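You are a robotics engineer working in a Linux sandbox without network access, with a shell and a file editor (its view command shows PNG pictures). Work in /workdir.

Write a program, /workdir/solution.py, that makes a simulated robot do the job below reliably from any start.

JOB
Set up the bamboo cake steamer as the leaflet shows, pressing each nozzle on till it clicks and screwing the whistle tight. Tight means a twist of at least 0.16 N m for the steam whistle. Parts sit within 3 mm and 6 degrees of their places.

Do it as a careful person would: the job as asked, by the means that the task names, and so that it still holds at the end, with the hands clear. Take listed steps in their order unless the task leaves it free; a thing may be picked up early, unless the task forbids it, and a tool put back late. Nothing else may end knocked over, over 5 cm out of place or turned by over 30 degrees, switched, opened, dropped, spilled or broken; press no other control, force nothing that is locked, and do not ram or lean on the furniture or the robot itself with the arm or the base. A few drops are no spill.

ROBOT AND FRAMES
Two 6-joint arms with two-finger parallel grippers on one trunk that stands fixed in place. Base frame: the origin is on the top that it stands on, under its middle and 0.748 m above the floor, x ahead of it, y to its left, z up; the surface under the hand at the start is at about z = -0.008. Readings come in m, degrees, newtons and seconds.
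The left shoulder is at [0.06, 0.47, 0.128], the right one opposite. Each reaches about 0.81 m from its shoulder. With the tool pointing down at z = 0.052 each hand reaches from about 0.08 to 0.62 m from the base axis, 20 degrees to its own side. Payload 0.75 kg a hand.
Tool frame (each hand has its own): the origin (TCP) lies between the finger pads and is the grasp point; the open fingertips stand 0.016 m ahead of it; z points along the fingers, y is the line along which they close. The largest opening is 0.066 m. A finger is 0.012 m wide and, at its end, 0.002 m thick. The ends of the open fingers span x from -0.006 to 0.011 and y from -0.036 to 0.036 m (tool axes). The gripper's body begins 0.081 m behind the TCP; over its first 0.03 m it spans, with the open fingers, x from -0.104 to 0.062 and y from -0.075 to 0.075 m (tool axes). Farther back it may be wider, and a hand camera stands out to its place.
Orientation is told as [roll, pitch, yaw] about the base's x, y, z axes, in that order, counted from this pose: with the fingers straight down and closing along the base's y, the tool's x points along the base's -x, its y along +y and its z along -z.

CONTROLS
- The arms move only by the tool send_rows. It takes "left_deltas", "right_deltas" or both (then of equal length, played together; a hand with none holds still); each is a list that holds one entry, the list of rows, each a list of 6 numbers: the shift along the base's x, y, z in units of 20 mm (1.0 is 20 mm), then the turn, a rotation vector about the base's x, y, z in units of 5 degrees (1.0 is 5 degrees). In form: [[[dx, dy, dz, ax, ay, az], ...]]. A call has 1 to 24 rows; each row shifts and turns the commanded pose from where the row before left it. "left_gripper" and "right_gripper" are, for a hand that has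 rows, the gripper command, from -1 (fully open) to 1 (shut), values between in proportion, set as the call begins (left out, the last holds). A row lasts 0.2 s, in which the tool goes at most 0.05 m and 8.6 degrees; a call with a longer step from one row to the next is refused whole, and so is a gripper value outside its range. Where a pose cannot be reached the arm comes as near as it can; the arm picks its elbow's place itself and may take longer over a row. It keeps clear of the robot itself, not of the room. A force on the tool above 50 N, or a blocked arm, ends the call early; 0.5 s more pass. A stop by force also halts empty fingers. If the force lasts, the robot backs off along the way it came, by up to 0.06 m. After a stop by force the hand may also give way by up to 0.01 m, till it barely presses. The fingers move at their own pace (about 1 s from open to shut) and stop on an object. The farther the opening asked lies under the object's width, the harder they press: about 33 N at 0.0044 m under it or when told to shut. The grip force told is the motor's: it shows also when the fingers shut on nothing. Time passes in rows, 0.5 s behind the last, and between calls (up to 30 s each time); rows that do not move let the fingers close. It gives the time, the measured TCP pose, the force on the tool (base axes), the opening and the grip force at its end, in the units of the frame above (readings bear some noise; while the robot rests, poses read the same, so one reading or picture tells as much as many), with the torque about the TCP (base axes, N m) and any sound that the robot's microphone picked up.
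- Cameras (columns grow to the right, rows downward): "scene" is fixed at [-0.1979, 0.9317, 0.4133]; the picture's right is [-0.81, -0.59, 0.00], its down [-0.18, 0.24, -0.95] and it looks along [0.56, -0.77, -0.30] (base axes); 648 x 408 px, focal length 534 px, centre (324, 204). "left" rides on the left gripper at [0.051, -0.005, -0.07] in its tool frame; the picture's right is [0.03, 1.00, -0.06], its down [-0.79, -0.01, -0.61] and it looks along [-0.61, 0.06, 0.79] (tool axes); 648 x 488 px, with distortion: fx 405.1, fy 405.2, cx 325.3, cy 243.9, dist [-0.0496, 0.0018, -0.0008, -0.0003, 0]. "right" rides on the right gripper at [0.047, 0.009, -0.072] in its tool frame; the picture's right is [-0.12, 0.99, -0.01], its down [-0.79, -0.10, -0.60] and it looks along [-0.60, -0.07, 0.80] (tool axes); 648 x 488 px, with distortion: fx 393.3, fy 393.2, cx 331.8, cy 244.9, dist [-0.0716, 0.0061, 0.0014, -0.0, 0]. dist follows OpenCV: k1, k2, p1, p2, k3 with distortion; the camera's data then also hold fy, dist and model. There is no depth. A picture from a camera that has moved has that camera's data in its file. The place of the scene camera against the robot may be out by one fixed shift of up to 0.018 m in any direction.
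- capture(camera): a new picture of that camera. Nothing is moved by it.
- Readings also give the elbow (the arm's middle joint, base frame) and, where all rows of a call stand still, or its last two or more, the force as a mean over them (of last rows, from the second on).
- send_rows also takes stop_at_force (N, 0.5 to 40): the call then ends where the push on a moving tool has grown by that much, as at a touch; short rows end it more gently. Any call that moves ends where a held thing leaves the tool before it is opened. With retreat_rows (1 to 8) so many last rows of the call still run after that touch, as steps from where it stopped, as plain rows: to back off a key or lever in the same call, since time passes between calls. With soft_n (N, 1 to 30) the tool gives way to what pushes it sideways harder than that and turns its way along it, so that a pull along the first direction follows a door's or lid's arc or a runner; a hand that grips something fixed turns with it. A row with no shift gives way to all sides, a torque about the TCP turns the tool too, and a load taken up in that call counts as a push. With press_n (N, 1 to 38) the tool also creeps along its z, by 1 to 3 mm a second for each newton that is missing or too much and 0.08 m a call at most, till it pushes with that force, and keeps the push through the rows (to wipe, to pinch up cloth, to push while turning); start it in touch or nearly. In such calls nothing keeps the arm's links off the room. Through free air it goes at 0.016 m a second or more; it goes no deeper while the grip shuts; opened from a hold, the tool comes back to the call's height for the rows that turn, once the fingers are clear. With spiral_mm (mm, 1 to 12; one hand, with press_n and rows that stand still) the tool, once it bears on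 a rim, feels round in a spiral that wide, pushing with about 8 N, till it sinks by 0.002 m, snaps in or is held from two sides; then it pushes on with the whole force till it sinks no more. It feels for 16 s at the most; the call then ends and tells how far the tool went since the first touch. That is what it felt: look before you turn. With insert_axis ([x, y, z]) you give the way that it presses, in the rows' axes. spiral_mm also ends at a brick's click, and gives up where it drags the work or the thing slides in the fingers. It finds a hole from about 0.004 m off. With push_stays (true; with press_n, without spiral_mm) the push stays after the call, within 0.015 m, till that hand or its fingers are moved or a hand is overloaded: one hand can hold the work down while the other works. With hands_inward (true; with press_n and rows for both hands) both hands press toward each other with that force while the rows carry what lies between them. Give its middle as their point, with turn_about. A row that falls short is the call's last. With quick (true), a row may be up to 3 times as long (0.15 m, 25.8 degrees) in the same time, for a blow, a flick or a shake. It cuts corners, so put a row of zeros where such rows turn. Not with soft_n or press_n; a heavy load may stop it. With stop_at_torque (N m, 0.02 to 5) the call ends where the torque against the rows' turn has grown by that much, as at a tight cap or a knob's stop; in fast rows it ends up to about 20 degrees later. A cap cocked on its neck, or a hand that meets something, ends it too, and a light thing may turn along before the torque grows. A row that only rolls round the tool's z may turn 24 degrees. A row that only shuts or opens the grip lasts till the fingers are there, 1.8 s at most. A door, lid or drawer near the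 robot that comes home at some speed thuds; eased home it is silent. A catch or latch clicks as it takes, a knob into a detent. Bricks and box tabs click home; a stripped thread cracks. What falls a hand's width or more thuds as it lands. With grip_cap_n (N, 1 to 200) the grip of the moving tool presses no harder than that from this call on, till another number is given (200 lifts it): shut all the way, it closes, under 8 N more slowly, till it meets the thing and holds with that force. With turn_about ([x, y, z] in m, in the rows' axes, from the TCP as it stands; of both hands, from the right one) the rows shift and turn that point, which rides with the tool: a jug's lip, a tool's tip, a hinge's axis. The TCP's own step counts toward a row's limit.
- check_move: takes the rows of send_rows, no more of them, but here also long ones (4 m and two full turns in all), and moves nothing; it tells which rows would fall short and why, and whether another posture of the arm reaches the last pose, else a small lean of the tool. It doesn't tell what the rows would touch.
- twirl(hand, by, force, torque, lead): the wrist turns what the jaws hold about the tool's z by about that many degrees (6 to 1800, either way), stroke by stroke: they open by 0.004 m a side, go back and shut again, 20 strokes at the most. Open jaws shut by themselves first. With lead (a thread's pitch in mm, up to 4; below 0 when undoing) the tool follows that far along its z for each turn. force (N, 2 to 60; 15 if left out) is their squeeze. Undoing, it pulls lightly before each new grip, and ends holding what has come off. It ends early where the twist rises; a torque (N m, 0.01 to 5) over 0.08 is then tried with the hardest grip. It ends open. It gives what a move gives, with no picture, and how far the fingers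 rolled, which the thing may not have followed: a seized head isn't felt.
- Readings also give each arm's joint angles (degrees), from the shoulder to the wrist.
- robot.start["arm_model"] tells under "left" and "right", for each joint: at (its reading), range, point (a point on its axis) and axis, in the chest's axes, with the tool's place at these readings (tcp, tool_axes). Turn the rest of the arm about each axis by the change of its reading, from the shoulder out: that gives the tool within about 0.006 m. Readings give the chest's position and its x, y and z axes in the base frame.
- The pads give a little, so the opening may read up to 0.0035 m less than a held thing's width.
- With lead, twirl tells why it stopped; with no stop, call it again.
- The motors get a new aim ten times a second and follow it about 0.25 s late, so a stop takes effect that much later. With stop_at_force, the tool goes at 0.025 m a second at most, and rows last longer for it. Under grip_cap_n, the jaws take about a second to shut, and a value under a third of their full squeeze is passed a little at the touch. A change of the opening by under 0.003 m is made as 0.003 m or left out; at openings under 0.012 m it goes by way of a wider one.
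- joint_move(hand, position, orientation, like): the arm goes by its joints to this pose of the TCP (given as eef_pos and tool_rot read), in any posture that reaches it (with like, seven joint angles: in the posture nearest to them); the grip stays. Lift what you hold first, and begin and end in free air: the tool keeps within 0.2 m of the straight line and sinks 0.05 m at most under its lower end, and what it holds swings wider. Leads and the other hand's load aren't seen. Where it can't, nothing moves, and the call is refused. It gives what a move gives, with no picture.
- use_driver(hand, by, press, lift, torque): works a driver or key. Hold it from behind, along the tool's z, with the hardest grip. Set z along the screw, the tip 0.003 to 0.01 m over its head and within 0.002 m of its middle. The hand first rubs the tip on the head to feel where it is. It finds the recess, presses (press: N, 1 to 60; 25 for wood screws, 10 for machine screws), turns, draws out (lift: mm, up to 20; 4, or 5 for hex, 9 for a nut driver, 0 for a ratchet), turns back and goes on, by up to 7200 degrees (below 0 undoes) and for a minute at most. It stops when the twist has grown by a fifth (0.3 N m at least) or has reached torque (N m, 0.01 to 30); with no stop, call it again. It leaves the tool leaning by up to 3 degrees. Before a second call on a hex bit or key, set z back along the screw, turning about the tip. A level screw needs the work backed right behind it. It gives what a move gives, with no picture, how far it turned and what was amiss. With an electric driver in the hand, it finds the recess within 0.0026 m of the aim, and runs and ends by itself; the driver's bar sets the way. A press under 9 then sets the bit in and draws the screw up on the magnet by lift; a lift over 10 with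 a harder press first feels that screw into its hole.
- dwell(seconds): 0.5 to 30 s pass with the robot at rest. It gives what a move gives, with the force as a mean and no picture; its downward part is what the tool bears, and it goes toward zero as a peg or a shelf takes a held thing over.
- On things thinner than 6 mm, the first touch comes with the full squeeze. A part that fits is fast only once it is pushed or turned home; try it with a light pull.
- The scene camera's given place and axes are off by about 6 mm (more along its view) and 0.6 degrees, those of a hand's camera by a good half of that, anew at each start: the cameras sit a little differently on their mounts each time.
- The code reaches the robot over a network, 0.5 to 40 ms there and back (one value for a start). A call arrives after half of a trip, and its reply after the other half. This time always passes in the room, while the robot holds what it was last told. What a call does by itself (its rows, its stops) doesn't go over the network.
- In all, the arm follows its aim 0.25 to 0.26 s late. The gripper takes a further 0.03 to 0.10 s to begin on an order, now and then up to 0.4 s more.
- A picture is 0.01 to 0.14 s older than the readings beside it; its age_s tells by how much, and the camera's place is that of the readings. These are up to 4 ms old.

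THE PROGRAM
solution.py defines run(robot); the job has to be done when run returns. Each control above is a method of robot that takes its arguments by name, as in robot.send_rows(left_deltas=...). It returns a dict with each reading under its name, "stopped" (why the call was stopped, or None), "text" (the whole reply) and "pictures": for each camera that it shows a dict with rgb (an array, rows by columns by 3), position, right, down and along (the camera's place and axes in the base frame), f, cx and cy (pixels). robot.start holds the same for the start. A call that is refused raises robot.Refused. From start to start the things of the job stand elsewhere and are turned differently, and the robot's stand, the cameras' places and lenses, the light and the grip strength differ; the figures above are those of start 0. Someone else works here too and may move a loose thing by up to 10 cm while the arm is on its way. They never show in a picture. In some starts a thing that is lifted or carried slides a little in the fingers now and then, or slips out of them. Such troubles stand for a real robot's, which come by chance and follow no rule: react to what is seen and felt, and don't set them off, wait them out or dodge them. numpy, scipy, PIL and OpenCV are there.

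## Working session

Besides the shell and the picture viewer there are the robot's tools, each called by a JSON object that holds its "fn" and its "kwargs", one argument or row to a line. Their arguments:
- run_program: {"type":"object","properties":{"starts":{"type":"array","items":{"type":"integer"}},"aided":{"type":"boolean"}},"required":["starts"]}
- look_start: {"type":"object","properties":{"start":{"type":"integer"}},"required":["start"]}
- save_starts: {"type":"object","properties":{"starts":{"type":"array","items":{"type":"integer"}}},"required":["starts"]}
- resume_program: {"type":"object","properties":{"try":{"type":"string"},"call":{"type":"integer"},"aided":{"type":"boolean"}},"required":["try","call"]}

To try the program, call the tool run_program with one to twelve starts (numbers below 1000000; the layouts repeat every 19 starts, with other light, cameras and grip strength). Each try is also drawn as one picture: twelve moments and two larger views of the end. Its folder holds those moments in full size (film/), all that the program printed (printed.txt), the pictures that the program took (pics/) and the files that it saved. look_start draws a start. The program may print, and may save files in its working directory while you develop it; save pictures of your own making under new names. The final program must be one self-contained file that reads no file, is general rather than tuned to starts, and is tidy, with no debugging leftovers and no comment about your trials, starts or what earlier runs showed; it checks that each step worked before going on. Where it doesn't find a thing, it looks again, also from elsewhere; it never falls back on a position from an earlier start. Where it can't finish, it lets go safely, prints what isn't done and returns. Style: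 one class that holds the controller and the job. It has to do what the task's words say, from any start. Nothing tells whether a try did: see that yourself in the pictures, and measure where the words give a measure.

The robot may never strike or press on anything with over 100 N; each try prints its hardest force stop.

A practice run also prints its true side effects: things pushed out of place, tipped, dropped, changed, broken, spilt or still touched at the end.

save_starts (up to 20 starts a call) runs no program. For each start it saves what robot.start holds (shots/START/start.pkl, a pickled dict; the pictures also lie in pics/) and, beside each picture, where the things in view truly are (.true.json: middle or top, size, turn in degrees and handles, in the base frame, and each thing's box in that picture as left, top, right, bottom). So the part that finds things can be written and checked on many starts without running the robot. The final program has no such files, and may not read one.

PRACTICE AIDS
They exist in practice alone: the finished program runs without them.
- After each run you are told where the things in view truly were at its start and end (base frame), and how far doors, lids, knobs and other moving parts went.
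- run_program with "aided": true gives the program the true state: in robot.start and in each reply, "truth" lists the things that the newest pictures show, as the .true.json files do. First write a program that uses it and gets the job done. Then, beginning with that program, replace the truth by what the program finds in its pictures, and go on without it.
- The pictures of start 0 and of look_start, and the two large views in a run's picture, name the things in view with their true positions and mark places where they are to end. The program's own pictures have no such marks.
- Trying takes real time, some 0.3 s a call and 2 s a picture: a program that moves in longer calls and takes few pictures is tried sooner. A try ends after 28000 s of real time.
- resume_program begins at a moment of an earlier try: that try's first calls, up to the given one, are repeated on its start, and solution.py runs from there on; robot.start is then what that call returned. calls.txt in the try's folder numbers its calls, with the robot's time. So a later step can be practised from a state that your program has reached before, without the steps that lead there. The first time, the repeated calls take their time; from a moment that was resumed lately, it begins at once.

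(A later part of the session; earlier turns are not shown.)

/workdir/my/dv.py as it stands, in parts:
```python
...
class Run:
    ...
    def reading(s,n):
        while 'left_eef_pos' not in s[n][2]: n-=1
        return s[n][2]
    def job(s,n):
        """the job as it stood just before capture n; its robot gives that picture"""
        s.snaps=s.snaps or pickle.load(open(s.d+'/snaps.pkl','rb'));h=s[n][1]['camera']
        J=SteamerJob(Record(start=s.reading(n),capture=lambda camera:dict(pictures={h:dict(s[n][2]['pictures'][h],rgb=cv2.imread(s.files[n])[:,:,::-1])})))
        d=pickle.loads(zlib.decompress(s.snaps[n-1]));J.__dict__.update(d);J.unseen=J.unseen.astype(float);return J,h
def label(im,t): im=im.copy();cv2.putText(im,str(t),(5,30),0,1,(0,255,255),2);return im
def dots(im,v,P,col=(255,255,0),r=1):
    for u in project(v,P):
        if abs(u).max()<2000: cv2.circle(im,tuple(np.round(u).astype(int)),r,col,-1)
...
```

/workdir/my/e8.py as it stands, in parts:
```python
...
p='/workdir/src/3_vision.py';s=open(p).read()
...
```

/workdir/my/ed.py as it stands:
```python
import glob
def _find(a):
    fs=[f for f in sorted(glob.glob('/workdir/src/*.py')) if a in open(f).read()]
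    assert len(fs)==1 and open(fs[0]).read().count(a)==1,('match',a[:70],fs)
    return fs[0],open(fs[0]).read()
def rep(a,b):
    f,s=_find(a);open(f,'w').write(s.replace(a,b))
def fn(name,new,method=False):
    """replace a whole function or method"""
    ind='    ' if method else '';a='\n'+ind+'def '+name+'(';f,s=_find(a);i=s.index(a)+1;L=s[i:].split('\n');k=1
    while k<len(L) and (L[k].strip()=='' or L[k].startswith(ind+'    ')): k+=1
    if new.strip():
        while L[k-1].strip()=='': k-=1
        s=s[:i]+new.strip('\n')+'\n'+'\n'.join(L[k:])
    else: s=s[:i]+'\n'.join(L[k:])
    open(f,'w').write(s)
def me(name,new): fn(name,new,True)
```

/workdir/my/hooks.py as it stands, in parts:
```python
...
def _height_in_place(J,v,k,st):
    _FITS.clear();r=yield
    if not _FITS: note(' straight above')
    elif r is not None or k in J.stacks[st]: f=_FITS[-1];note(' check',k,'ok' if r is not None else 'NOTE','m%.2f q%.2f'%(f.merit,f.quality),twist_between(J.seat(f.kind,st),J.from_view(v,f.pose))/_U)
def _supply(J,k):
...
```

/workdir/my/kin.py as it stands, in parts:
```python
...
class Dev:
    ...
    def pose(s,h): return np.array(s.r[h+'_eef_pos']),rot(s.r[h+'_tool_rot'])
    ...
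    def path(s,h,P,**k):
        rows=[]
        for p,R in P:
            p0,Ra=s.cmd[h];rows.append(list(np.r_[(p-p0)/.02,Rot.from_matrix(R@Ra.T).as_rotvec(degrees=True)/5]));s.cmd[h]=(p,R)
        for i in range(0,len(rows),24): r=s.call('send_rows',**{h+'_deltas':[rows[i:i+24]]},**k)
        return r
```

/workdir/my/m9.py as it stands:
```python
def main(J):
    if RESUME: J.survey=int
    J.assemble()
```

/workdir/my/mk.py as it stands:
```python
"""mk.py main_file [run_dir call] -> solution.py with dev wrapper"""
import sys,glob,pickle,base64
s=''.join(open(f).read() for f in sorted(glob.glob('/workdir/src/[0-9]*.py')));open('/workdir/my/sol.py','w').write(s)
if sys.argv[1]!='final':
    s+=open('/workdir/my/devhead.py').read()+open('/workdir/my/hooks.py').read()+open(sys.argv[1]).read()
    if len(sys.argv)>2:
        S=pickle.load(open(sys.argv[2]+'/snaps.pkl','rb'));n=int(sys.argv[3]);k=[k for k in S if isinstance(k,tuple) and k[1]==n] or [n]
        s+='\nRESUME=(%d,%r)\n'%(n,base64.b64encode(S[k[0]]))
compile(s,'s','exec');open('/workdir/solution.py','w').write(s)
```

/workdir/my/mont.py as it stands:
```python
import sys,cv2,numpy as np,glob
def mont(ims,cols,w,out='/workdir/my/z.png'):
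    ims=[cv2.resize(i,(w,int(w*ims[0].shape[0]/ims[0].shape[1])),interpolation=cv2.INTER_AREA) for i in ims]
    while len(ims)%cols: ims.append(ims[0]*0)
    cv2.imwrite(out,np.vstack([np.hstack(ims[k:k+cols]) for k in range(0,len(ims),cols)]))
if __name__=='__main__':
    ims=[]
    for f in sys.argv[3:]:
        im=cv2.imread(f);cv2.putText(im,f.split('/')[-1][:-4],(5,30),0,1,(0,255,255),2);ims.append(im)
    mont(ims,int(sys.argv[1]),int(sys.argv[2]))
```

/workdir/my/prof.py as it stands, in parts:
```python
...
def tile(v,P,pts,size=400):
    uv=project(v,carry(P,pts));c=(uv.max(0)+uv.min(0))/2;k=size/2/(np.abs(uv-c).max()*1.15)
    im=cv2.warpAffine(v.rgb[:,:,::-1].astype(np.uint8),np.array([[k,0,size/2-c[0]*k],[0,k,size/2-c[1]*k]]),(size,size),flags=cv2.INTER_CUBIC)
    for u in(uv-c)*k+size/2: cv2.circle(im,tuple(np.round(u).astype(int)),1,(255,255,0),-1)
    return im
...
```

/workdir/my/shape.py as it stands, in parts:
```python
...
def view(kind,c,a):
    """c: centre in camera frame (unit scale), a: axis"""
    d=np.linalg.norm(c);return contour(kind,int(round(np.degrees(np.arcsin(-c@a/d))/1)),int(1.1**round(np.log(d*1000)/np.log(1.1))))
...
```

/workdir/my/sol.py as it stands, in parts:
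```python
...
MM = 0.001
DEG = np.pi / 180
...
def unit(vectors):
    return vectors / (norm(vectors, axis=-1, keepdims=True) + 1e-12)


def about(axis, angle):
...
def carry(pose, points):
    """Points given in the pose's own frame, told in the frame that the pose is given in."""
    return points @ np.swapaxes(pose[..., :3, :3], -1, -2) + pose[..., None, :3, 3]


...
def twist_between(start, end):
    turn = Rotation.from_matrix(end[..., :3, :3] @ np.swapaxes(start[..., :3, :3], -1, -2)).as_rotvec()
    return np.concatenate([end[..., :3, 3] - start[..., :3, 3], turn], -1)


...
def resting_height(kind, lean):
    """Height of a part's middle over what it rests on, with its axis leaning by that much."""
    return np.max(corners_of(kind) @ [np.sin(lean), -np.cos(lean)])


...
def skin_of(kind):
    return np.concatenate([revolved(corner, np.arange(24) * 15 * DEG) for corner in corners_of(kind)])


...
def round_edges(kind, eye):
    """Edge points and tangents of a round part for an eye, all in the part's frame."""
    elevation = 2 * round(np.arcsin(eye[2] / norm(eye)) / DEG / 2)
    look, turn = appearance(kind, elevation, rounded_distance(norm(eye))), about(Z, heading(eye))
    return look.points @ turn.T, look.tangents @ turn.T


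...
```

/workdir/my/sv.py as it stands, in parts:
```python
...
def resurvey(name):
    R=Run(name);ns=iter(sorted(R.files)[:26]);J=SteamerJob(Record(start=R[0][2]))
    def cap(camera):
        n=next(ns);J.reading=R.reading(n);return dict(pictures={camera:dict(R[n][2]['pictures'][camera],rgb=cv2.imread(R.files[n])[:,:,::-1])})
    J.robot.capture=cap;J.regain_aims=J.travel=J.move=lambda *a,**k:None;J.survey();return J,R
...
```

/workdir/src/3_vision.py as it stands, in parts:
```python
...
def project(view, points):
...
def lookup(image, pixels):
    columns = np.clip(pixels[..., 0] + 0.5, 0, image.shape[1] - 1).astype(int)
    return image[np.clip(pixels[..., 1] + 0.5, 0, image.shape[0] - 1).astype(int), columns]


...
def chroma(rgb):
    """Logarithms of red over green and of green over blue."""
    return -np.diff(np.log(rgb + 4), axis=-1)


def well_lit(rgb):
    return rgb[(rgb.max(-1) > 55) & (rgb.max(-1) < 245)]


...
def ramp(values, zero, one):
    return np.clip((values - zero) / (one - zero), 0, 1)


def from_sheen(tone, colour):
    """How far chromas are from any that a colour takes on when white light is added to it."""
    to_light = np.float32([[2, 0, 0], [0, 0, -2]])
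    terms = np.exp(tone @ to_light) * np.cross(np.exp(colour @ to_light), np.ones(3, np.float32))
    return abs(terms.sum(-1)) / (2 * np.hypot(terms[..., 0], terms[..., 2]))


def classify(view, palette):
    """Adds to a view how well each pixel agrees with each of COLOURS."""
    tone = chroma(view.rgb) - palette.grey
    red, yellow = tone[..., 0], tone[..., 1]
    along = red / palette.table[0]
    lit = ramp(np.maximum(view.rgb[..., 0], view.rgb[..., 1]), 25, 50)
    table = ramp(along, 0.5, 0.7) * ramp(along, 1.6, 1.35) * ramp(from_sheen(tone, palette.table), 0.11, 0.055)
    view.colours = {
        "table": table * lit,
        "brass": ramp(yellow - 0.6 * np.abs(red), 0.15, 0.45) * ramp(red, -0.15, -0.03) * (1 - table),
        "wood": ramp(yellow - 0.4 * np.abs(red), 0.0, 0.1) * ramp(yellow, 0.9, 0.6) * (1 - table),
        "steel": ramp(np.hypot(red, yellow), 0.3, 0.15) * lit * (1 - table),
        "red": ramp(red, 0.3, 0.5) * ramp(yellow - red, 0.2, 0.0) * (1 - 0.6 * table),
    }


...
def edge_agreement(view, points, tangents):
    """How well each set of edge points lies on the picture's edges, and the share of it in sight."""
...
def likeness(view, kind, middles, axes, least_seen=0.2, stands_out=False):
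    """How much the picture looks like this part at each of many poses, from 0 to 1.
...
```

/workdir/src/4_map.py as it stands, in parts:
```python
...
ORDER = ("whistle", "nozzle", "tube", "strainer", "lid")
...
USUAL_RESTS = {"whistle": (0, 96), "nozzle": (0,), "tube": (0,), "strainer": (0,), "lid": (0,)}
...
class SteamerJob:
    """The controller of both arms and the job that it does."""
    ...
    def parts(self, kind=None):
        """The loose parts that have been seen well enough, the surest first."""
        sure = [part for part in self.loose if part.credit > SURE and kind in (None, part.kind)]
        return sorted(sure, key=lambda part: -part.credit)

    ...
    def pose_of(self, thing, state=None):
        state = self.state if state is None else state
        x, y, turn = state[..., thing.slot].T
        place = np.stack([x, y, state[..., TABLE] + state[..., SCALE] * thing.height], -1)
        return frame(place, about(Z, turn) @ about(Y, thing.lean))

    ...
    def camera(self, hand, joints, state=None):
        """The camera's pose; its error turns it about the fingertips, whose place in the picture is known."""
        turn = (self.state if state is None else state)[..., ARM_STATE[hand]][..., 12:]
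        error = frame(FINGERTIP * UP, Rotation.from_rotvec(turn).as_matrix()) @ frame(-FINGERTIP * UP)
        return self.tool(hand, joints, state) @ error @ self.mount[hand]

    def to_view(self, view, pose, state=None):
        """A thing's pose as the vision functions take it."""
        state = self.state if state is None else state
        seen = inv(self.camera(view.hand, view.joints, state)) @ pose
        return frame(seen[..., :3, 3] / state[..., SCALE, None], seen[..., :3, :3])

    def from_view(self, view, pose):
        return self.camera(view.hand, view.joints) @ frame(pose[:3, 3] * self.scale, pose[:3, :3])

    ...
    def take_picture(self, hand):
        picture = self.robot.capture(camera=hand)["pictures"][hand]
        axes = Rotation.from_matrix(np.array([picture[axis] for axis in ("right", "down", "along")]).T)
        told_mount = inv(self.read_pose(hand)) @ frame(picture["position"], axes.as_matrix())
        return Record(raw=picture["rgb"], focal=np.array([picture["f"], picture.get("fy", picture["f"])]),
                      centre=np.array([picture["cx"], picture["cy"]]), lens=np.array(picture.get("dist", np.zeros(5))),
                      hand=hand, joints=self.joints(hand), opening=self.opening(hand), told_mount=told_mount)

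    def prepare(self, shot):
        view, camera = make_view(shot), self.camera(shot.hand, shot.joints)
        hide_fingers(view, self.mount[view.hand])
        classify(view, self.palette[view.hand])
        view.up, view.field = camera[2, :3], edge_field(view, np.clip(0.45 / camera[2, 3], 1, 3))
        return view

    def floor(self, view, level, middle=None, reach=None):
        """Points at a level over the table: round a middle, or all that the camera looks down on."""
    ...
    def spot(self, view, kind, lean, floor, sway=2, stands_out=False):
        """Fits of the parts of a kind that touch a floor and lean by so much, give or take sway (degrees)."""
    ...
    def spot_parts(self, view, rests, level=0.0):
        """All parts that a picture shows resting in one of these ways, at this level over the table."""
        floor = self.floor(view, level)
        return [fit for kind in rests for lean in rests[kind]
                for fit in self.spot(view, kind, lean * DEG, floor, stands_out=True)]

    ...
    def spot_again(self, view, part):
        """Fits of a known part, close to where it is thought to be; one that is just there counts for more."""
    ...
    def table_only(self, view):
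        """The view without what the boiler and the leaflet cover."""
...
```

```bash
cd /workdir; python my/dv.py p 031_start114 4 400 77 81 85 87 89 124 189 209; cat src/2_shapes.py | sed -n 1,182p
```

```text
# --------------------------------------------------------------------------------------- shapes
# Nominal sizes; the factor by which the whole set differs from them is measured at each start.

BOILER = np.array([165, 57, 71.5]) * MM             # half length, half width, height
STATIONS = np.array([-120.1, -55.8, 8.6, 72.9, 132.4]) * MM    # four stubs and the stud
STUD = 4
LEAFLET_RIDGE = (0.345, 0.61)                       # behind and above its front edge, in widths
COLOURS = ("table", "brass", "wood", "steel", "red")

# Round parts by their half section: radius and height (mm) of each corner, whether that corner
# shows as an edge, and the colour of the face that follows it. The knob is the strainer's flat top.
SECTIONS = {
    "whistle": [(4.9, 0, 1, ""), (13.1, 0, 1, "brass"), (13.35, 15.45, 1, ""), (7.55, 19.35, 1, "brass"),
                (7.55, 29.05, 1, ""), (2.7, 29.1, 0, ""), (2.7, 32.7, 0, ""), (9.05, 32.8, 1, "brass"),
                (9.15, 52, 0, "brass"), (7.6, 56.2, 0, "brass"), (4.3, 59.4, 0, "brass"), (0, 60.5, 0, ""),
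                (0, 14, 0, ""), (3.7, 14, 0, ""), (3.7, 1.2, 1, "")],
    "nozzle": [(6.2, 0, 1, "brass"), (22, 0, 1, "brass"), (22, 11.55, 1, "brass"), (14.5, 11.55, 1, "brass"),
               (14.5, 21, 1, "brass"), (12.6, 23.1, 1, "brass"), (6.1, 23.1, 1, "")],
    "tube": [(16.3, 0, 1, "wood"), (19.7, 0, 1, "wood"), (19.7, 31.5, 1, ""), (19.7, 35.7, 1, "wood"),
             (19.7, 67.2, 1, "wood"), (16.3, 67.2, 0, ""), (15.25, 66, 1, ""), (15.25, 1.2, 1, "")],
    "strainer": [(0, 0, 0, "steel"), (12.5, 0, 0, ""), (14.2, 1.7, 1, "steel"), (14.2, 8.9, 1, "steel"),
                 (12.9, 10.3, 0, "steel"), (2.8, 10.3, 0, "steel"), (2.8, 33, 0, ""), (5.1, 34.9, 1, "steel"),
                 (5.1, 41.5, 1, "steel"), (3.8, 42.6, 0, "steel"), (0, 42.6, 0, "")],
    "lid": [(0, 0, 0, "steel"), (9.2, 0, 1, ""), (14.1, 4, 0, ""), (14.1, 7, 0, "steel"),
            (20.65, 7.3, 1, ""), (20.65, 9.2, 1, "steel"), (6.3, 11.6, 1, "red"), (7.45, 16.4, 0, "red"),
            (7.5, 25.7, 1, "red"), (5.7, 27.8, 1, "red"), (0, 27.8, 0, "")],
    "knob": [(0, 0, 0, ""), (3.9, 0.5, 1, "steel"), (0, 0.5, 0, "")],
    "stub": [(2.3, 0, 0, ""), (5.3, 0, 1, "brass"), (5.3, 9.8, 1, "brass"), (3.3, 12, 0, "brass"),
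             (2.3, 12, 1, "")],
    "stud": [(0, 0, 0, ""), (3.6, 0, 1, "brass"), (3.6, 11.7, 0, "brass"), (2.8, 12.5, 1, "brass"),
             (0, 12.5, 0, "")],
}
RADIUS = {kind: max(corner[0] for corner in section) * MM for kind, section in SECTIONS.items()}
HEIGHT = {kind: max(corner[1] for corner in section) * MM for kind, section in SECTIONS.items()}
MATERIAL = {"whistle": "brass", "nozzle": "brass", "tube": "wood", "strainer": "steel", "lid": "steel",
            "knob": "steel", "stub": "brass", "stud": "brass"}
POLISHED = ("nozzle", "strainer", "lid")        # these lose their colour where they mirror the table
# Height of each part's lower end over the boiler's top, once it is in place.
SEAT = {"stub": 0, "stud": 4.3 * MM, "whistle": 5.6 * MM, "nozzle": 0, "tube": 11.55 * MM, "strainer": 23.1 * MM,
        "knob": 65.5 * MM, "lid": 71.6 * MM}


def seat_of(kind, station):
    """Where a part's middle belongs, from the middle of the boiler's top."""
    return np.array([STATIONS[station], 0, SEAT[kind] + HEIGHT[kind] / 2])


def same_way_round(kind, pose, other):
    """A part's pose; for a tube, whose ends are alike, with that end first which the other pose has first."""
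    swapped = kind == "tube" and np.mean(pose[..., :3, 2] @ other[:3, 2]) < 0
    return pose @ frame(axes=about(X, np.pi * swapped))


def alike(kind, pose, other, distance, angle):
    """Whether two poses of a round part agree to within so much."""
    change = same_way_round(kind, pose, other) - other
    return norm(change[:3, 3]) < distance and norm(change[:3, 2]) < angle


def corners_of(kind):
    """The half section in metres, about the part's middle."""
    return np.array([corner[:2] for corner in SECTIONS[kind]]) * MM - [0, HEIGHT[kind] / 2]


def resting_height(kind, lean):
    """Height of a part's middle over what it rests on, with its axis leaning by that much."""
    return np.max(corners_of(kind) @ [np.sin(lean), -np.cos(lean)])


def in_material(kind, points):
    section = np.zeros((400, 140), np.uint8)
    cv2.fillPoly(section, [np.round(corners_of(kind) * 4000 + [0, 200]).astype(np.int32)], 1)
    section = cv2.erode(section, np.ones((3, 3), np.uint8))
    rows = np.clip(np.round(points[..., 2] * 4000 + 200), 0, 399).astype(int)
    columns = np.minimum(np.round(norm(points[..., :2], axis=-1) * 4000), 139).astype(int)
    return section[rows, columns] > 0


def revolved(corner, angles):
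    return np.stack([corner[0] * np.cos(angles), corner[0] * np.sin(angles), corner[1] + 0 * angles], -1)


@lru_cache(maxsize=None)
def skin_of(kind):
    return np.concatenate([revolved(corner, np.arange(24) * 15 * DEG) for corner in corners_of(kind)])


def straight(start, end, count):
    """Points along a straight edge, with their tangents."""
    start, end = np.array(start, float), np.array(end, float)
    points = start + (np.arange(count)[:, None] + 0.5) / max(count, 1) * (end - start)
    return points, np.tile(unit(end - start), (count, 1))


def joined(pieces):
    return [np.concatenate(column) for column in zip(*pieces)]


@lru_cache(maxsize=None)
def appearance(kind, elevation, distance):
    """How a round part looks from its +x side (degrees, metres): its edges, and spots of known colour.

    The spots come with their normals, in one group for each colour; the last group lies just outside the outline.
    """
    towards = about(Y, -elevation * DEG)
    eye = towards[:, 0] * distance
    corners = corners_of(kind)
    step = min(max(distance / 70, 1.5 * MM), RADIUS[kind] / 2.5)

    def in_sight(points):
        rays = points[:, None] + unit(eye - points)[:, None] * np.geomspace(MM, 80 * MM, 50)[:, None]
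        return ~in_material(kind, rays).any(1)

    edges, faces = [], {}
    normals = unit(np.roll(corners, -1, 0) - corners)[:, ::-1] * [1, -1]
    for number, (_, _, sharp, colour) in enumerate(SECTIONS[kind]):
        corner, after, normal = corners[number], corners[(number + 1) % len(corners)], normals[number]
        if corner[0] > 0:
            angles = np.linspace(0, 2 * np.pi, max(8, int(2 * np.pi * corner[0] / step)), endpoint=False)
            front, next_front = (np.sum(revolved(side, angles) * (eye - revolved(corner, angles)), 1) > 0
                                 for side in (normals[number - 1], normal))
            angles = angles[(front != next_front) | (front & bool(sharp))]
            edges.append((revolved(corner, angles), revolved((1, 0), angles + np.pi / 2)))
        grazing = normal @ (corner - [0, eye[2]])
        if normal[0] * eye[0] > abs(grazing) and corner[0] + after[0] > 0:
            count = int(norm(after - corner) * np.cos(elevation * DEG) / step + 0.6)
            for angle in np.arccos(grazing / (normal[0] * eye[0])) * np.array([-1, 1]):
                edges.append(straight(revolved(corner, angle), revolved(after, angle), count))
        if colour:
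            count = np.arange(int(np.pi * (corner[0] + after[0]) * norm(after - corner) / (2.5 * MM) ** 2) + 4)
            spots = revolved((corner + np.outer(0.2 + 0.6 * count / len(count), after - corner)).T, count * 2.4)
            outward = revolved(normal, count * 2.4)
            facing = outward @ towards[:, 0] > 0.1 + 0.9 * (count * 0.755 % 1)
            faces.setdefault(colour, []).extend(np.stack([spots, outward], 1)[facing & in_sight(spots)])
    points, tangents = joined(edges)
    seen = in_sight(points)
    around = revolved((1, 0), np.arange(12) * 30 * DEG)[:, :2] @ towards[:, 1:].T
    skin = skin_of(kind)
    most = 20 if kind in POLISHED else 12
    groups = [(colour, *np.stack(spots[::len(spots) // most + 1], 1))
              for colour, spots in faces.items() if len(spots) > 3]
    groups.append((MATERIAL[kind], skin[np.argmax(around @ skin.T, 1)] + 4 * MM * around, around))
    return Record(points=points[seen], tangents=tangents[seen], groups=groups)


def rounded_distance(distance):
    return 1.3 ** round(np.log(distance) / np.log(1.3))


def round_edges(kind, eye):
    """Edge points and tangents of a round part for an eye, all in the part's frame."""
    elevation = 2 * round(np.arcsin(eye[2] / norm(eye)) / DEG / 2)
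    look, turn = appearance(kind, elevation, rounded_distance(norm(eye))), about(Z, heading(eye))
    return look.points @ turn.T, look.tangents @ turn.T


def boiler_edges(stacks, eye):
    """The rim of the boiler's top and the outermost thing at each station."""
    corners = BOILER * [[1, 1, 0], [1, -1, 0], [-1, -1, 0], [-1, 1, 0]]
    spacing = max(eye[2] / 60, 2 * MM)
    edges = [straight(a, b, int(norm(b - a) / spacing)) for a, b in zip(corners, np.roll(corners, 1, 0))]
    if "whistle" not in stacks[STUD]:
        hexagon = revolved((8.7 * MM, SEAT["stud"]), np.arange(30, 360, 60) * DEG) + [STATIONS[STUD], 0, 0]
        edges += [straight(a, b, 3) for a, b in zip(hexagon, np.roll(hexagon, 1, 0))]
    for station, stack in enumerate(stacks):
        kind = "tube" if stack[-1] == "strainer" else stack[-1]
        points, tangents = round_edges(kind, eye - seat_of(kind, station))
        edges.append((points + seat_of(kind, station), tangents))
    return joined(edges)


def finger_edges(opening, length):
    """The fingers' ends and so much of their long edges (mm), in the tool frame."""
    edges, y = [], opening / MM / 2
    for mirror in (np.array([1, 1, 1]) * MM, np.array([1, -1, 1]) * MM):
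        edges.append(straight(mirror * [7.4, y, 16], mirror * [-0.6, y, 16], 8))
        for tip, way in (([-1.55, y, 16], [-0.166, 0, -1]), ([8.4, y + 1.35, 16], [0.205, 0.426, -1])):
            tip, way = mirror * tip, mirror * way
            edges.append(straight(tip + 2 * way, tip + length * way, 11))
    return joined(edges)
```

View /workdir/my/z.png

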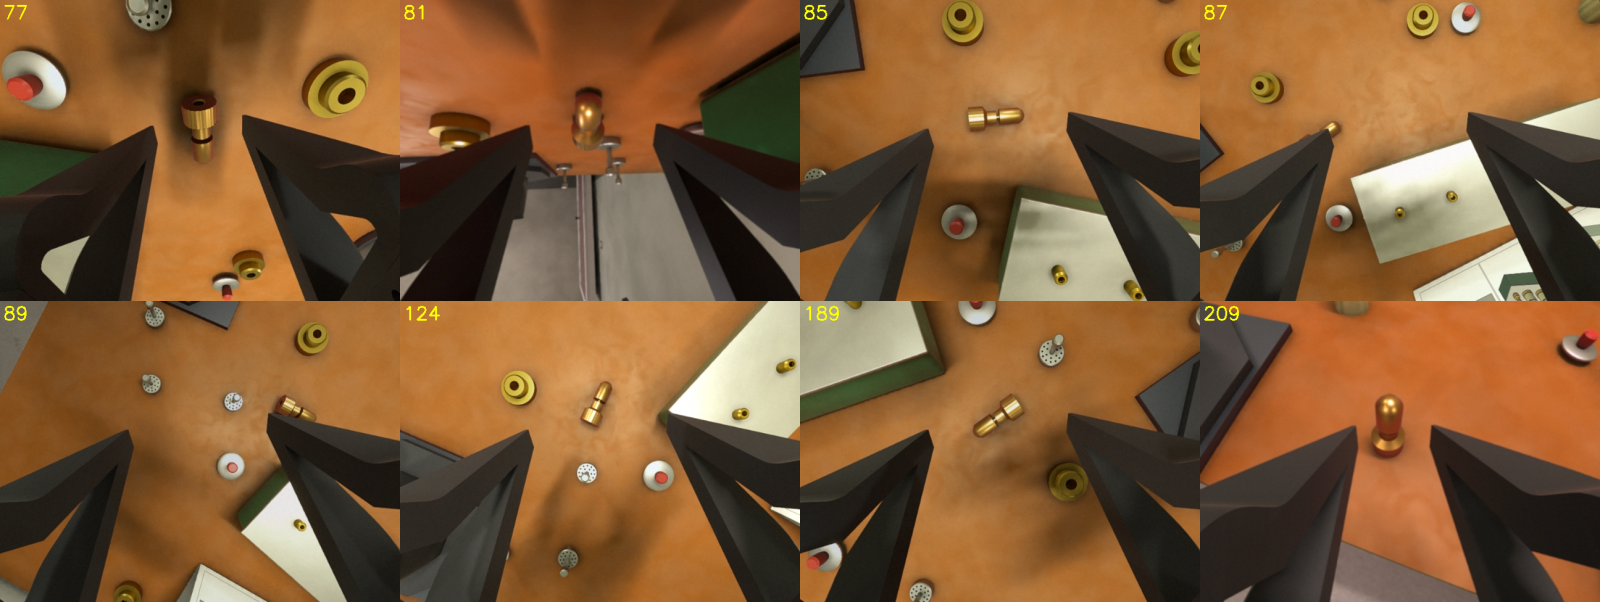

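```bash
cd /workdir; cat > my/t14.py <<'EOF'
from dv import *
R=Run('031_start114');ims=[];rows=[[],[],[]]
J0,_=R.job(81);W=[p for p in J0.loose if p.kind=='whistle'][0];P0=J0.pose_of(W)
for n in (77,81,85,124,189,209):
    J,h=R.job(n);v=J.prepare(J.take_picture(h));P=P0;lean=96
    if n==209: P=J.pose_of([p for p in J.loose if p.kind=='whistle'][0]);lean=0
    fl=J.floor(v,0,P[:3,3],.015)
    out=[]
    for so in(False,True):
        fs=J.spot(v,'whistle',lean*DEG,fl,stands_out=so);out.append(['m%.2f q%.2f'%(f.merit,f.quality) for f in fs[:1]])
        if not so: f=fs[0]
    pts,tg=round_edges('whistle',inv(f.pose)[:3,3]);e=edge_agreement(v,carry(f.pose,pts),tg@f.pose[:3,:3].T)[0]
    print(n,out,'edge %.2f'%e,'lik %.2f %.2f'%tuple(likeness(v,'whistle',f.pose[None,:3,3],f.pose[None,:3,2],stands_out=s)[0] for s in(0,1)))
    c=project(v,f.pose[:3,3]).astype(int);s=np.s_[max(c[1]-80,0):c[1]+80,max(c[0]-80,0):c[0]+80]
    t=chroma(well_lit(v.rgb[s]))-J.palette[h].grey;H=np.histogram2d(*t.T,bins=(81,81),range=[[-.3,1.3],[-.4,2]])[0].T[::-1]
    H=cv2.cvtColor(cv2.resize((np.log1p(H)*40).clip(0,255).astype(np.uint8),(320,320),interpolation=0),cv2.COLOR_GRAY2BGR);px=lambda p:(int((p[0]+.3)/1.6*320),int((2-p[1])/2.4*320));T=J.palette[h].table
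    [cv2.circle(H,px(q),1,(0,0,255),-1) for q in np.float32(list(product(np.arange(0,1.2,.01),np.arange(-.3,1.8,.02)))) if abs(from_sheen(q,T)-.08)<.005 and .6<q[0]/T[0]<1.47]
    rows[0].append(cv2.resize(v.raw[s][:,:,::-1],(320,320)));rows[1].append(cv2.resize((np.dstack([v.colours['table']*.6,v.colours['brass'],0*v.colours['wood']])[s]*255).astype(np.uint8),(320,320)));rows[2].append(H)
mont(sum(rows,[]),6,260)
EOF
python my/t14.py
```

```text
77 [['m0.57 q0.72'], ['m0.61 q0.72']] edge 0.63 lik 0.44 0.51
81 [['m0.17 q0.12'], ['m0.29 q0.30']] edge 0.24 lik 0.24 0.24
85 [['m0.45 q0.65'], ['m0.47 q0.63']] edge 0.50 lik 0.24 0.35
124 [['m0.48 q0.68'], ['m0.49 q0.68']] edge 0.59 lik 0.22 0.35
189 [['m0.43 q0.63'], ['m0.50 q0.64']] edge 0.50 lik 0.30 0.39
209 [['m0.23 q0.25'], ['m0.00 q0.67']] edge 0.48 lik 0.22 0.32
```

View /workdir/my/z.png

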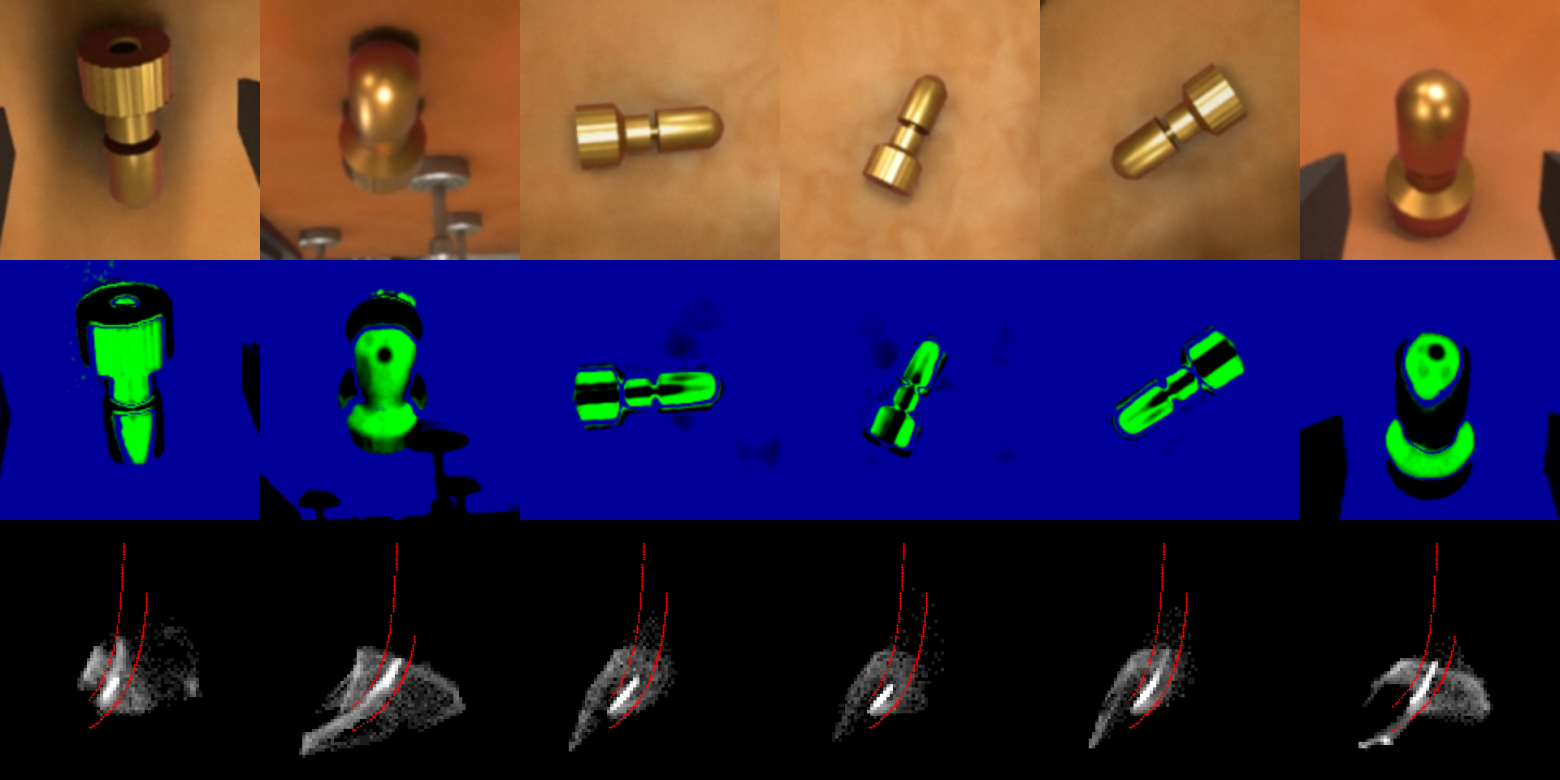

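```bash
cd /workdir; cat my/sv.py; cat > my/t15.py <<'EOF'
from dv import *
R=Run('031_start114')
for n in (85,124):
    J,h=R.job(n);v=J.prepare(J.take_picture(h));v=J.table_only(v)
    print([(f.kind,round(f.lean/DEG),round(f.merit,2),round(f.quality,2),project(v,f.pose[:3,3]).astype(int).tolist()) for f in J.spot_parts(v,USUAL_RESTS)])
    fl=J.floor(v,0,np.array([.239,-.22,0]),.015);into=inv(J.camera(h,v.joints));lean=96*DEG
    m=carry(into,fl)/J.scale+resting_height('whistle',lean)*into[:3,2];axes=into[:3,:3]@about(Z,np.arange(0,360,10)*DEG)@about(Y,lean)
    s=likeness(v,'whistle',np.repeat(m,36,0),np.tile(axes[:,:,2],(len(m),1)),.7,True);print(np.sort(s)[-5:].round(2).tolist(),J.camera(h,v.joints)[2,3])
EOF
python my/t15.py
```

```text
"""replays a recorded survey"""
from dv import *
import time,resource
def resurvey(name):
    R=Run(name);ns=iter(sorted(R.files)[:26]);J=SteamerJob(Record(start=R[0][2]))
    def cap(camera):
        n=next(ns);J.reading=R.reading(n);return dict(pictures={camera:dict(R[n][2]['pictures'][camera],rgb=cv2.imread(R.files[n])[:,:,::-1])})
    J.robot.capture=cap;J.regain_aims=J.travel=J.move=lambda *a,**k:None;J.survey();return J,R
if __name__=='__main__':
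    import cProfile,pstats
    t=time.time();p=cProfile.Profile();J,R=p.runcall(resurvey,sys.argv[1]);print('s',time.time()-t,'cpu',time.process_time(),'MB',resource.getrusage(0).ru_maxrss/1000,[len(J.parts(k)) for k in ORDER])
    pstats.Stats(p).sort_stats('cumtime').print_stats(22)
[('whistle', 0, np.float64(0.42), np.float64(0.38), [257, 19]), ('whistle', 0, np.float64(0.23), np.float64(0.19), [645, 83]), ('nozzle', 0, np.float64(0.85), np.float64(0.87), [262, 33]), ('nozzle', 0, np.float64(0.38), np.float64(0.24), [630, 88]), ('lid', 0, np.float64(0.83), np.float64(0.8), [255, 362])]
[0.22, 0.22, 0.24, 0.25, 0.31] 0.24147747080391152
[('whistle', 0, np.float64(0.32), np.float64(0.24), [190, 140]), ('whistle', 0, np.float64(0.39), np.float64(0.42), [309, 189]), ('nozzle', 0, np.float64(0.81), np.float64(0.86), [190, 140]), ('tube', 0, np.float64(0.28), np.float64(0.26), [196, 143]), ('strainer', 0, np.float64(0.79), np.float64(0.77), [301, 280]), ('strainer', 0, np.float64(0.64), np.float64(0.69), [269, 425]), ('strainer', 0, np.float64(0.23), np.float64(0.21), [417, 280]), ('lid', 0, np.float64(0.79), np.float64(0.77), [420, 284])]
[0.2, 0.21, 0.25, 0.27, 0.29] 0.29140518258020937
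```

```bash
cd /workdir; cat > my/w1.py <<'EOF'
"""caches the replayed surveys"""
import os;os.environ['OPENBLAS_NUM_THREADS']='1'
from sv import *
from multiprocessing import Pool
def one(name):
    cv2.setNumThreads(1);f='/workdir/my/cache/%s.pkl'%name
    if os.path.exists(f): return
    J,R=resurvey(name);d=dict(J.__dict__);d.pop('robot');[d.pop(k) for k in('regain_aims','travel','move')];pickle.dump(d,open(f,'wb'));print(name,[len(J.parts(k)) for k in ORDER],flush=True)
os.makedirs('/workdir/my/cache',exist_ok=True)
names=[d.split('/')[-1] for d in sorted(glob.glob('/workdir/runs/0[23]*')) if os.path.exists(d+'/log.pkl')]
names=list({n[4:]:n for n in names if n[:3] not in('020','026','027','028','029')}.values())
Pool(2).map(one,names,1)
EOF
timeout 575 python my/w1.py | tail -3; ls my/cache | wc -l
```

```text
031_start109 [1, 4, 4, 4, 4]
031_start110 [1, 4, 4, 4, 4]
031_start111 [1, 4, 4, 4, 4]
30
```

```bash
cd /workdir; timeout 575 python my/w1.py | tail -5; ls my/cache | wc -l; ls -t my | head
```

```text
30
cache
w1.py
t15.py
z.png
t14.py
sol.py
e9.py
t13.py
e8.py
src_g
```

```bash
cd /workdir; cat > my/w2.py <<'EOF'
"""hit rate and false alarms for one kind over the cached surveys"""
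import os;os.environ['OPENBLAS_NUM_THREADS']='1'
from dv import *
from multiprocessing import Pool
KINDS=sys.argv[1].split(',')
def one(name):
    cv2.setNumThreads(1);R=Run(name);J=SteamerJob(Record(start=R[0][2]));J.__dict__.update(pickle.load(open('/workdir/my/cache/%s.pkl'%name,'rb')));out=[]
    for n in sorted(R.files)[:26]:
        h=R[n][1]['camera'];J.reading=R.reading(n);J.robot.capture=lambda camera:dict(pictures={h:dict(R[n][2]['pictures'][h],rgb=cv2.imread(R.files[n])[:,:,::-1])})
        v=J.table_only(J.prepare(J.take_picture(h)));fits=J.spot_parts(v,{k:USUAL_RESTS[k] for k in KINDS});P=[(p,J.to_view(v,J.pose_of(p))) for p in J.parts()]
        near=lambda f,Q,d:norm(np.cross(Q[:3,3],unit(f.pose[:3,3])))<d
        for p,Q in P:
            if p.kind in KINDS and lookup(v.usable,project(v,carry(Q,skin_of(p.kind)))).mean()>.9 and norm(Q[:3,3])<.5:
                out.append((name[9:],n,p.kind,'T',max([f.merit for f in fits if f.kind==p.kind and f.lean==p.lean and near(f,Q,.006) and f.pose[:3,2]@Q[:3,2]>.9],default=0),project(v,Q[:3,3])))
        for f in fits:
            o=[p.kind+('' if p.kind!=f.kind else '*' if f.lean!=p.lean or f.pose[:3,2]@Q[:3,2]<.9 else '=') for p,Q in P if near(f,Q,.024)]
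            if not o or o[0][-1]!='=': out.append((name[9:],n,f.kind,o[0] if o else 'F',f.merit,project(v,f.pose[:3,3])))
    return out
rs=sum(Pool(2).map(one,sorted(f[:-4] for f in os.listdir('/workdir/my/cache')),1),[]);pickle.dump(rs,open('/workdir/my/w2.pkl','wb'))
for k in KINDS:
    T=[r for r in rs if r[2]==k and r[3]=='T'];m=np.array([r[4] for r in T]);print(k,'true',len(m),'hit %.2f'%np.mean(m>.44),'pct',np.percentile(m,[5,10,25,50,75]).round(2).tolist())
    print('  worst',sorted((round(float(np.mean([r[4]>.44 for r in T if r[0]==s])),2),s) for s in{r[0] for r in T})[:7])
    for c in sorted({r[3] for r in rs if r[2]==k}-{'T'}):
        F=sorted([r for r in rs if r[2]==k and r[3]==c],key=lambda r:-r[4]);print('  on',c,sum(r[4]>.44 for r in F),sum(r[4]>.5 for r in F),[(r[0],r[1],round(float(r[4]),2)) for r in F[:3]])
EOF
time python my/w2.py whistle
```

```text
whistle true 116 hit 0.88 pct [0.39, 0.44, 0.5, 0.55, 0.59]
  worst [(0.4, '0'), (0.5, '114'), (0.5, '2'), (0.67, '112'), (0.67, '8'), (0.75, '11'), (0.8, '10')]
  on F 1 0 [('18', 35, 0.44), ('109', 14, 0.43), ('5', 53, 0.35)]
  on nozzle 52 11 [('2', 49, 0.55), ('17', 43, 0.54), ('0', 47, 0.54)]
  on tube 0 0 [('12', 47, 0.37), ('109', 39, 0.37), ('102', 41, 0.36)]
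  on whistle* 5 0 [('14', 6, 0.48), ('109', 6, 0.47), ('18', 37, 0.47)]
real	1m25.024s
user	2m44.910s
sys	0m0.858s
```

```bash
cd /workdir/my; cat > e10.py <<'EOF'
from ed import *
rep('POLISHED = ("nozzle", "strainer", "lid")        # these','POLISHED = ("whistle", "nozzle", "strainer", "lid")     # these')
EOF
python e10.py; cd ..; python my/mk.py my/m9.py; python my/w2.py whistle; python my/t15.py | grep -v whistle; python my/t14.py
cd my; cat > e11.py <<'EOF'
from ed import *
rep('''    view.colours = {
''','''    brass = ramp(yellow - 0.6 * np.abs(red), 0.15, 0.45) * ramp(red, -0.15, -0.03) * (1 - table)
    glints = cv2.morphologyEx(brass, cv2.MORPH_CLOSE, np.ones((15, 15))) * ramp(view.rgb[..., 1], 120, 170)
    view.colours = {
''')
rep('''"brass": ramp(yellow - 0.6 * np.abs(red), 0.15, 0.45) * ramp(red, -0.15, -0.03) * (1 - table),''','''"brass": np.maximum(brass, glints * (1 - table)),''')
EOF
python e11.py; cd ..; python my/mk.py my/m9.py; python my/w2.py whistle,nozzle; python my/t15.py | grep -v whistle; python my/t14.py
```

```text
whistle true 116 hit 0.90 pct [0.42, 0.44, 0.52, 0.56, 0.6]
  worst [(0.2, '0'), (0.5, '114'), (0.67, '112'), (0.75, '11'), (0.75, '2'), (0.8, '10'), (0.86, '13')]
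  on F 0 0 [('5', 51, 0.35), ('109', 16, 0.34), ('114', 8, 0.32)]
  on nozzle 56 18 [('2', 49, 0.56), ('5', 20, 0.55), ('112', 45, 0.55)]
  on tube 0 0 [('102', 41, 0.43), ('109', 39, 0.4), ('109', 14, 0.37)]
  on whistle* 4 0 [('14', 6, 0.48), ('7', 55, 0.47), ('109', 6, 0.45)]
[0.23, 0.24, 0.26, 0.27, 0.33] 0.24147747080391152
[0.24, 0.24, 0.29, 0.32, 0.33] 0.29140518258020937
77 [['m0.62 q0.73'], ['m0.64 q0.73']] edge 0.63 lik 0.53 0.55
81 [['m0.26 q0.30'], ['m0.31 q0.30']] edge 0.49 lik 0.21 0.31
85 [['m0.46 q0.65'], ['m0.51 q0.63']] edge 0.50 lik 0.33 0.41
124 [['m0.48 q0.68'], ['m0.54 q0.68']] edge 0.59 lik 0.33 0.43
189 [['m0.49 q0.64'], ['m0.53 q0.64']] edge 0.51 lik 0.37 0.44
209 [['m0.58 q0.68'], ['m0.63 q0.68']] edge 0.74 lik 0.50 0.59
whistle true 116 hit 0.94 pct [0.44, 0.47, 0.52, 0.56, 0.6]
  worst [(0.6, '0'), (0.67, '112'), (0.75, '2'), (0.8, '10'), (0.83, '114'), (0.86, '13'), (1.0, '1')]
  on F 1 0 [('109', 14, 0.47), ('5', 51, 0.35), ('109', 16, 0.34)]
  on nozzle 58 19 [('17', 43, 0.57), ('9', 47, 0.57), ('2', 49, 0.56)]
  on tube 0 0 [('102', 41, 0.43), ('109', 39, 0.4), ('109', 14, 0.37)]
  on whistle* 5 0 [('18', 35, 0.49), ('14', 6, 0.48), ('109', 6, 0.48)]
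nozzle true 540 hit 0.95 pct [0.56, 0.65, 0.71, 0.75, 0.79]
  worst [(0.8, '102'), (0.83, '7'), (0.86, '12'), (0.86, '2'), (0.88, '3'), (0.89, '5'), (0.91, '104')]
  on tube 1 0 [('14', 14, 0.44), ('114', 20, 0.41), ('104', 18, 0.41)]
  on whistle 0 0 [('110', 51, 0.28), ('111', 51, 0.27), ('8', 33, 0.27)]
[0.27, 0.31, 0.32, 0.32, 0.46] 0.24147747080391152
[0.3, 0.31, 0.36, 0.37, 0.45] 0.29140518258020937
77 [['m0.62 q0.73'], ['m0.64 q0.73']] edge 0.63 lik 0.53 0.56
81 [['m0.26 q0.30'], ['m0.31 q0.30']] edge 0.49 lik 0.23 0.32
85 [['m0.56 q0.63'], ['m0.57 q0.63']] edge 0.50 lik 0.51 0.52
124 [['m0.60 q0.68'], ['m0.61 q0.68']] edge 0.59 lik 0.53 0.54
189 [['m0.58 q0.64'], ['m0.58 q0.64']] edge 0.51 lik 0.53 0.53
209 [['m0.64 q0.67'], ['m0.66 q0.67']] edge 0.74 lik 0.60 0.65
```

```bash
cd /workdir; cat > my/t16.py <<'EOF'
from dv import *
rs=pickle.load(open('my/w2.pkl','rb'));names={f[9:-4]:f[:-4] for f in os.listdir('my/cache')};ims=[]
sel=[r for r in rs if r[2]=='whistle' and (r[3]=='T' and r[4]<.44 or r[3] in('F','whistle*','tube') and r[4]>.42)]
for r in sel[:17]:
    im=cv2.copyMakeBorder(cv2.imread(Run(names[r[0]]).files[r[1]]),60,60,60,60,0);c=r[5].astype(int);im=cv2.resize(im[c[1]:c[1]+120,c[0]:c[0]+120],(400,400));ims.append(label(im,'%s/%d %s %.2f'%(r[0],r[1],r[3][:1],r[4])))
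R=Run('031_start114');J,h=R.job(81);W=J.parts('whistle')[0];P0=J.pose_of(W);v=J.prepare(J.take_picture(h));im=cv2.imread(R.files[81])
for f,c in zip(J.spot_again(v,W),[(255,255,0),(0,255,0)]):
    print(f.merit,f.quality,twist_between(P0,J.from_view(v,f.pose))/np.repeat([MM,DEG],3));dots(im,v,carry(f.pose,round_edges('whistle',inv(f.pose)[:3,3])[0]),c,0)
c=project(v,f.pose[:3,3]).astype(int);ims.append(cv2.resize(im[c[1]-70:c[1]+70,c[0]-70:c[0]+70],(400,400)))
mont(ims,6,260)
EOF
python my/t16.py; python my/dv.py t 031_start114 283 297; grep -n "stroke" runs/031_start109/dev.txt
```

```text
0.26310987557626614 0.30368049446855105 [ 0.5  7.7  0.  -1.9  0.1  0.4]
0.2002149125417416 0.1281379354715323 [   0.4  -12.1    1.4    0.1    0.3 -174.2]
283 tighten/turn_whistle l [461.8  54.4  79. ] y11 F [-4  5 -1] T -0.03 w35.1 0  
284 turn_whistle/settle l [461.5  54.   78.5] y26 F [-5  7 -1] T -0.03 w35.1 0  
285 turn_whistle/set_grip l [462.1  54.7  78.9] y27 F [-8  8 -1] T -0.03 w25.7 32  
286 tighten/turn_whistle l [461.8  55.1  78.6] y-4 F [ 6 -6  3] T 0.02 w25.7 33  
287 tighten/turn_whistle l [461.1  55.   78.7] y-33 F [ -6   6 -11] T 0.02 w25.7 33  
288 tighten/turn_whistle l [461.   54.7  78.5] y-64 F [-6  5 -1] T 0.02 w25.7 33  
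289 tighten/turn_whistle l [461.1  54.9  78.4] y-94 F [-9  9 -1] T 0.05 w25.7 33  
290 tighten/turn_whistle l [461.3  54.9  78.2] y-113 F [-8  8  1] T 0.08 w25.7 33  
291 turn_whistle/set_grip l [461.1  54.5  76.8] y-114 F [-6  5 -1] T 0.03 w35.5 0  
292 tighten/turn_whistle l [461.7  53.9  78.5] y11 F [-6  6 -2] T 0.0 w35.5 0  
293 turn_whistle/settle l [461.4  52.8  79.6] y26 F [-6  5 -2] T 0.0 w35.5 0  
294 turn_whistle/settle l [462.1  52.4  83.3] y26 F [ 3 -4  1] T 0.01 w35.5 0  
295 turn_whistle/settle l [460.8  54.3  76.2] y26 F [ 6 -6  2] T -0.01 w35.5 0  
296 turn_whistle/settle l [461.4  55.   73.9] y26 F [ 2 -3 -2] T 0.0 w35.5 0  
297 withdraw/set_grip l [462.   54.8  75.5] y26 F [ 7 -7  0] T 0.01 w43.7 0  
21:[133]  stroke 240 None
22:[146]  stroke 240 None
23:[159]  stroke 240 None
24:[172]  stroke 240 None
25:[181]  stroke 240 1.0049549674306413
```

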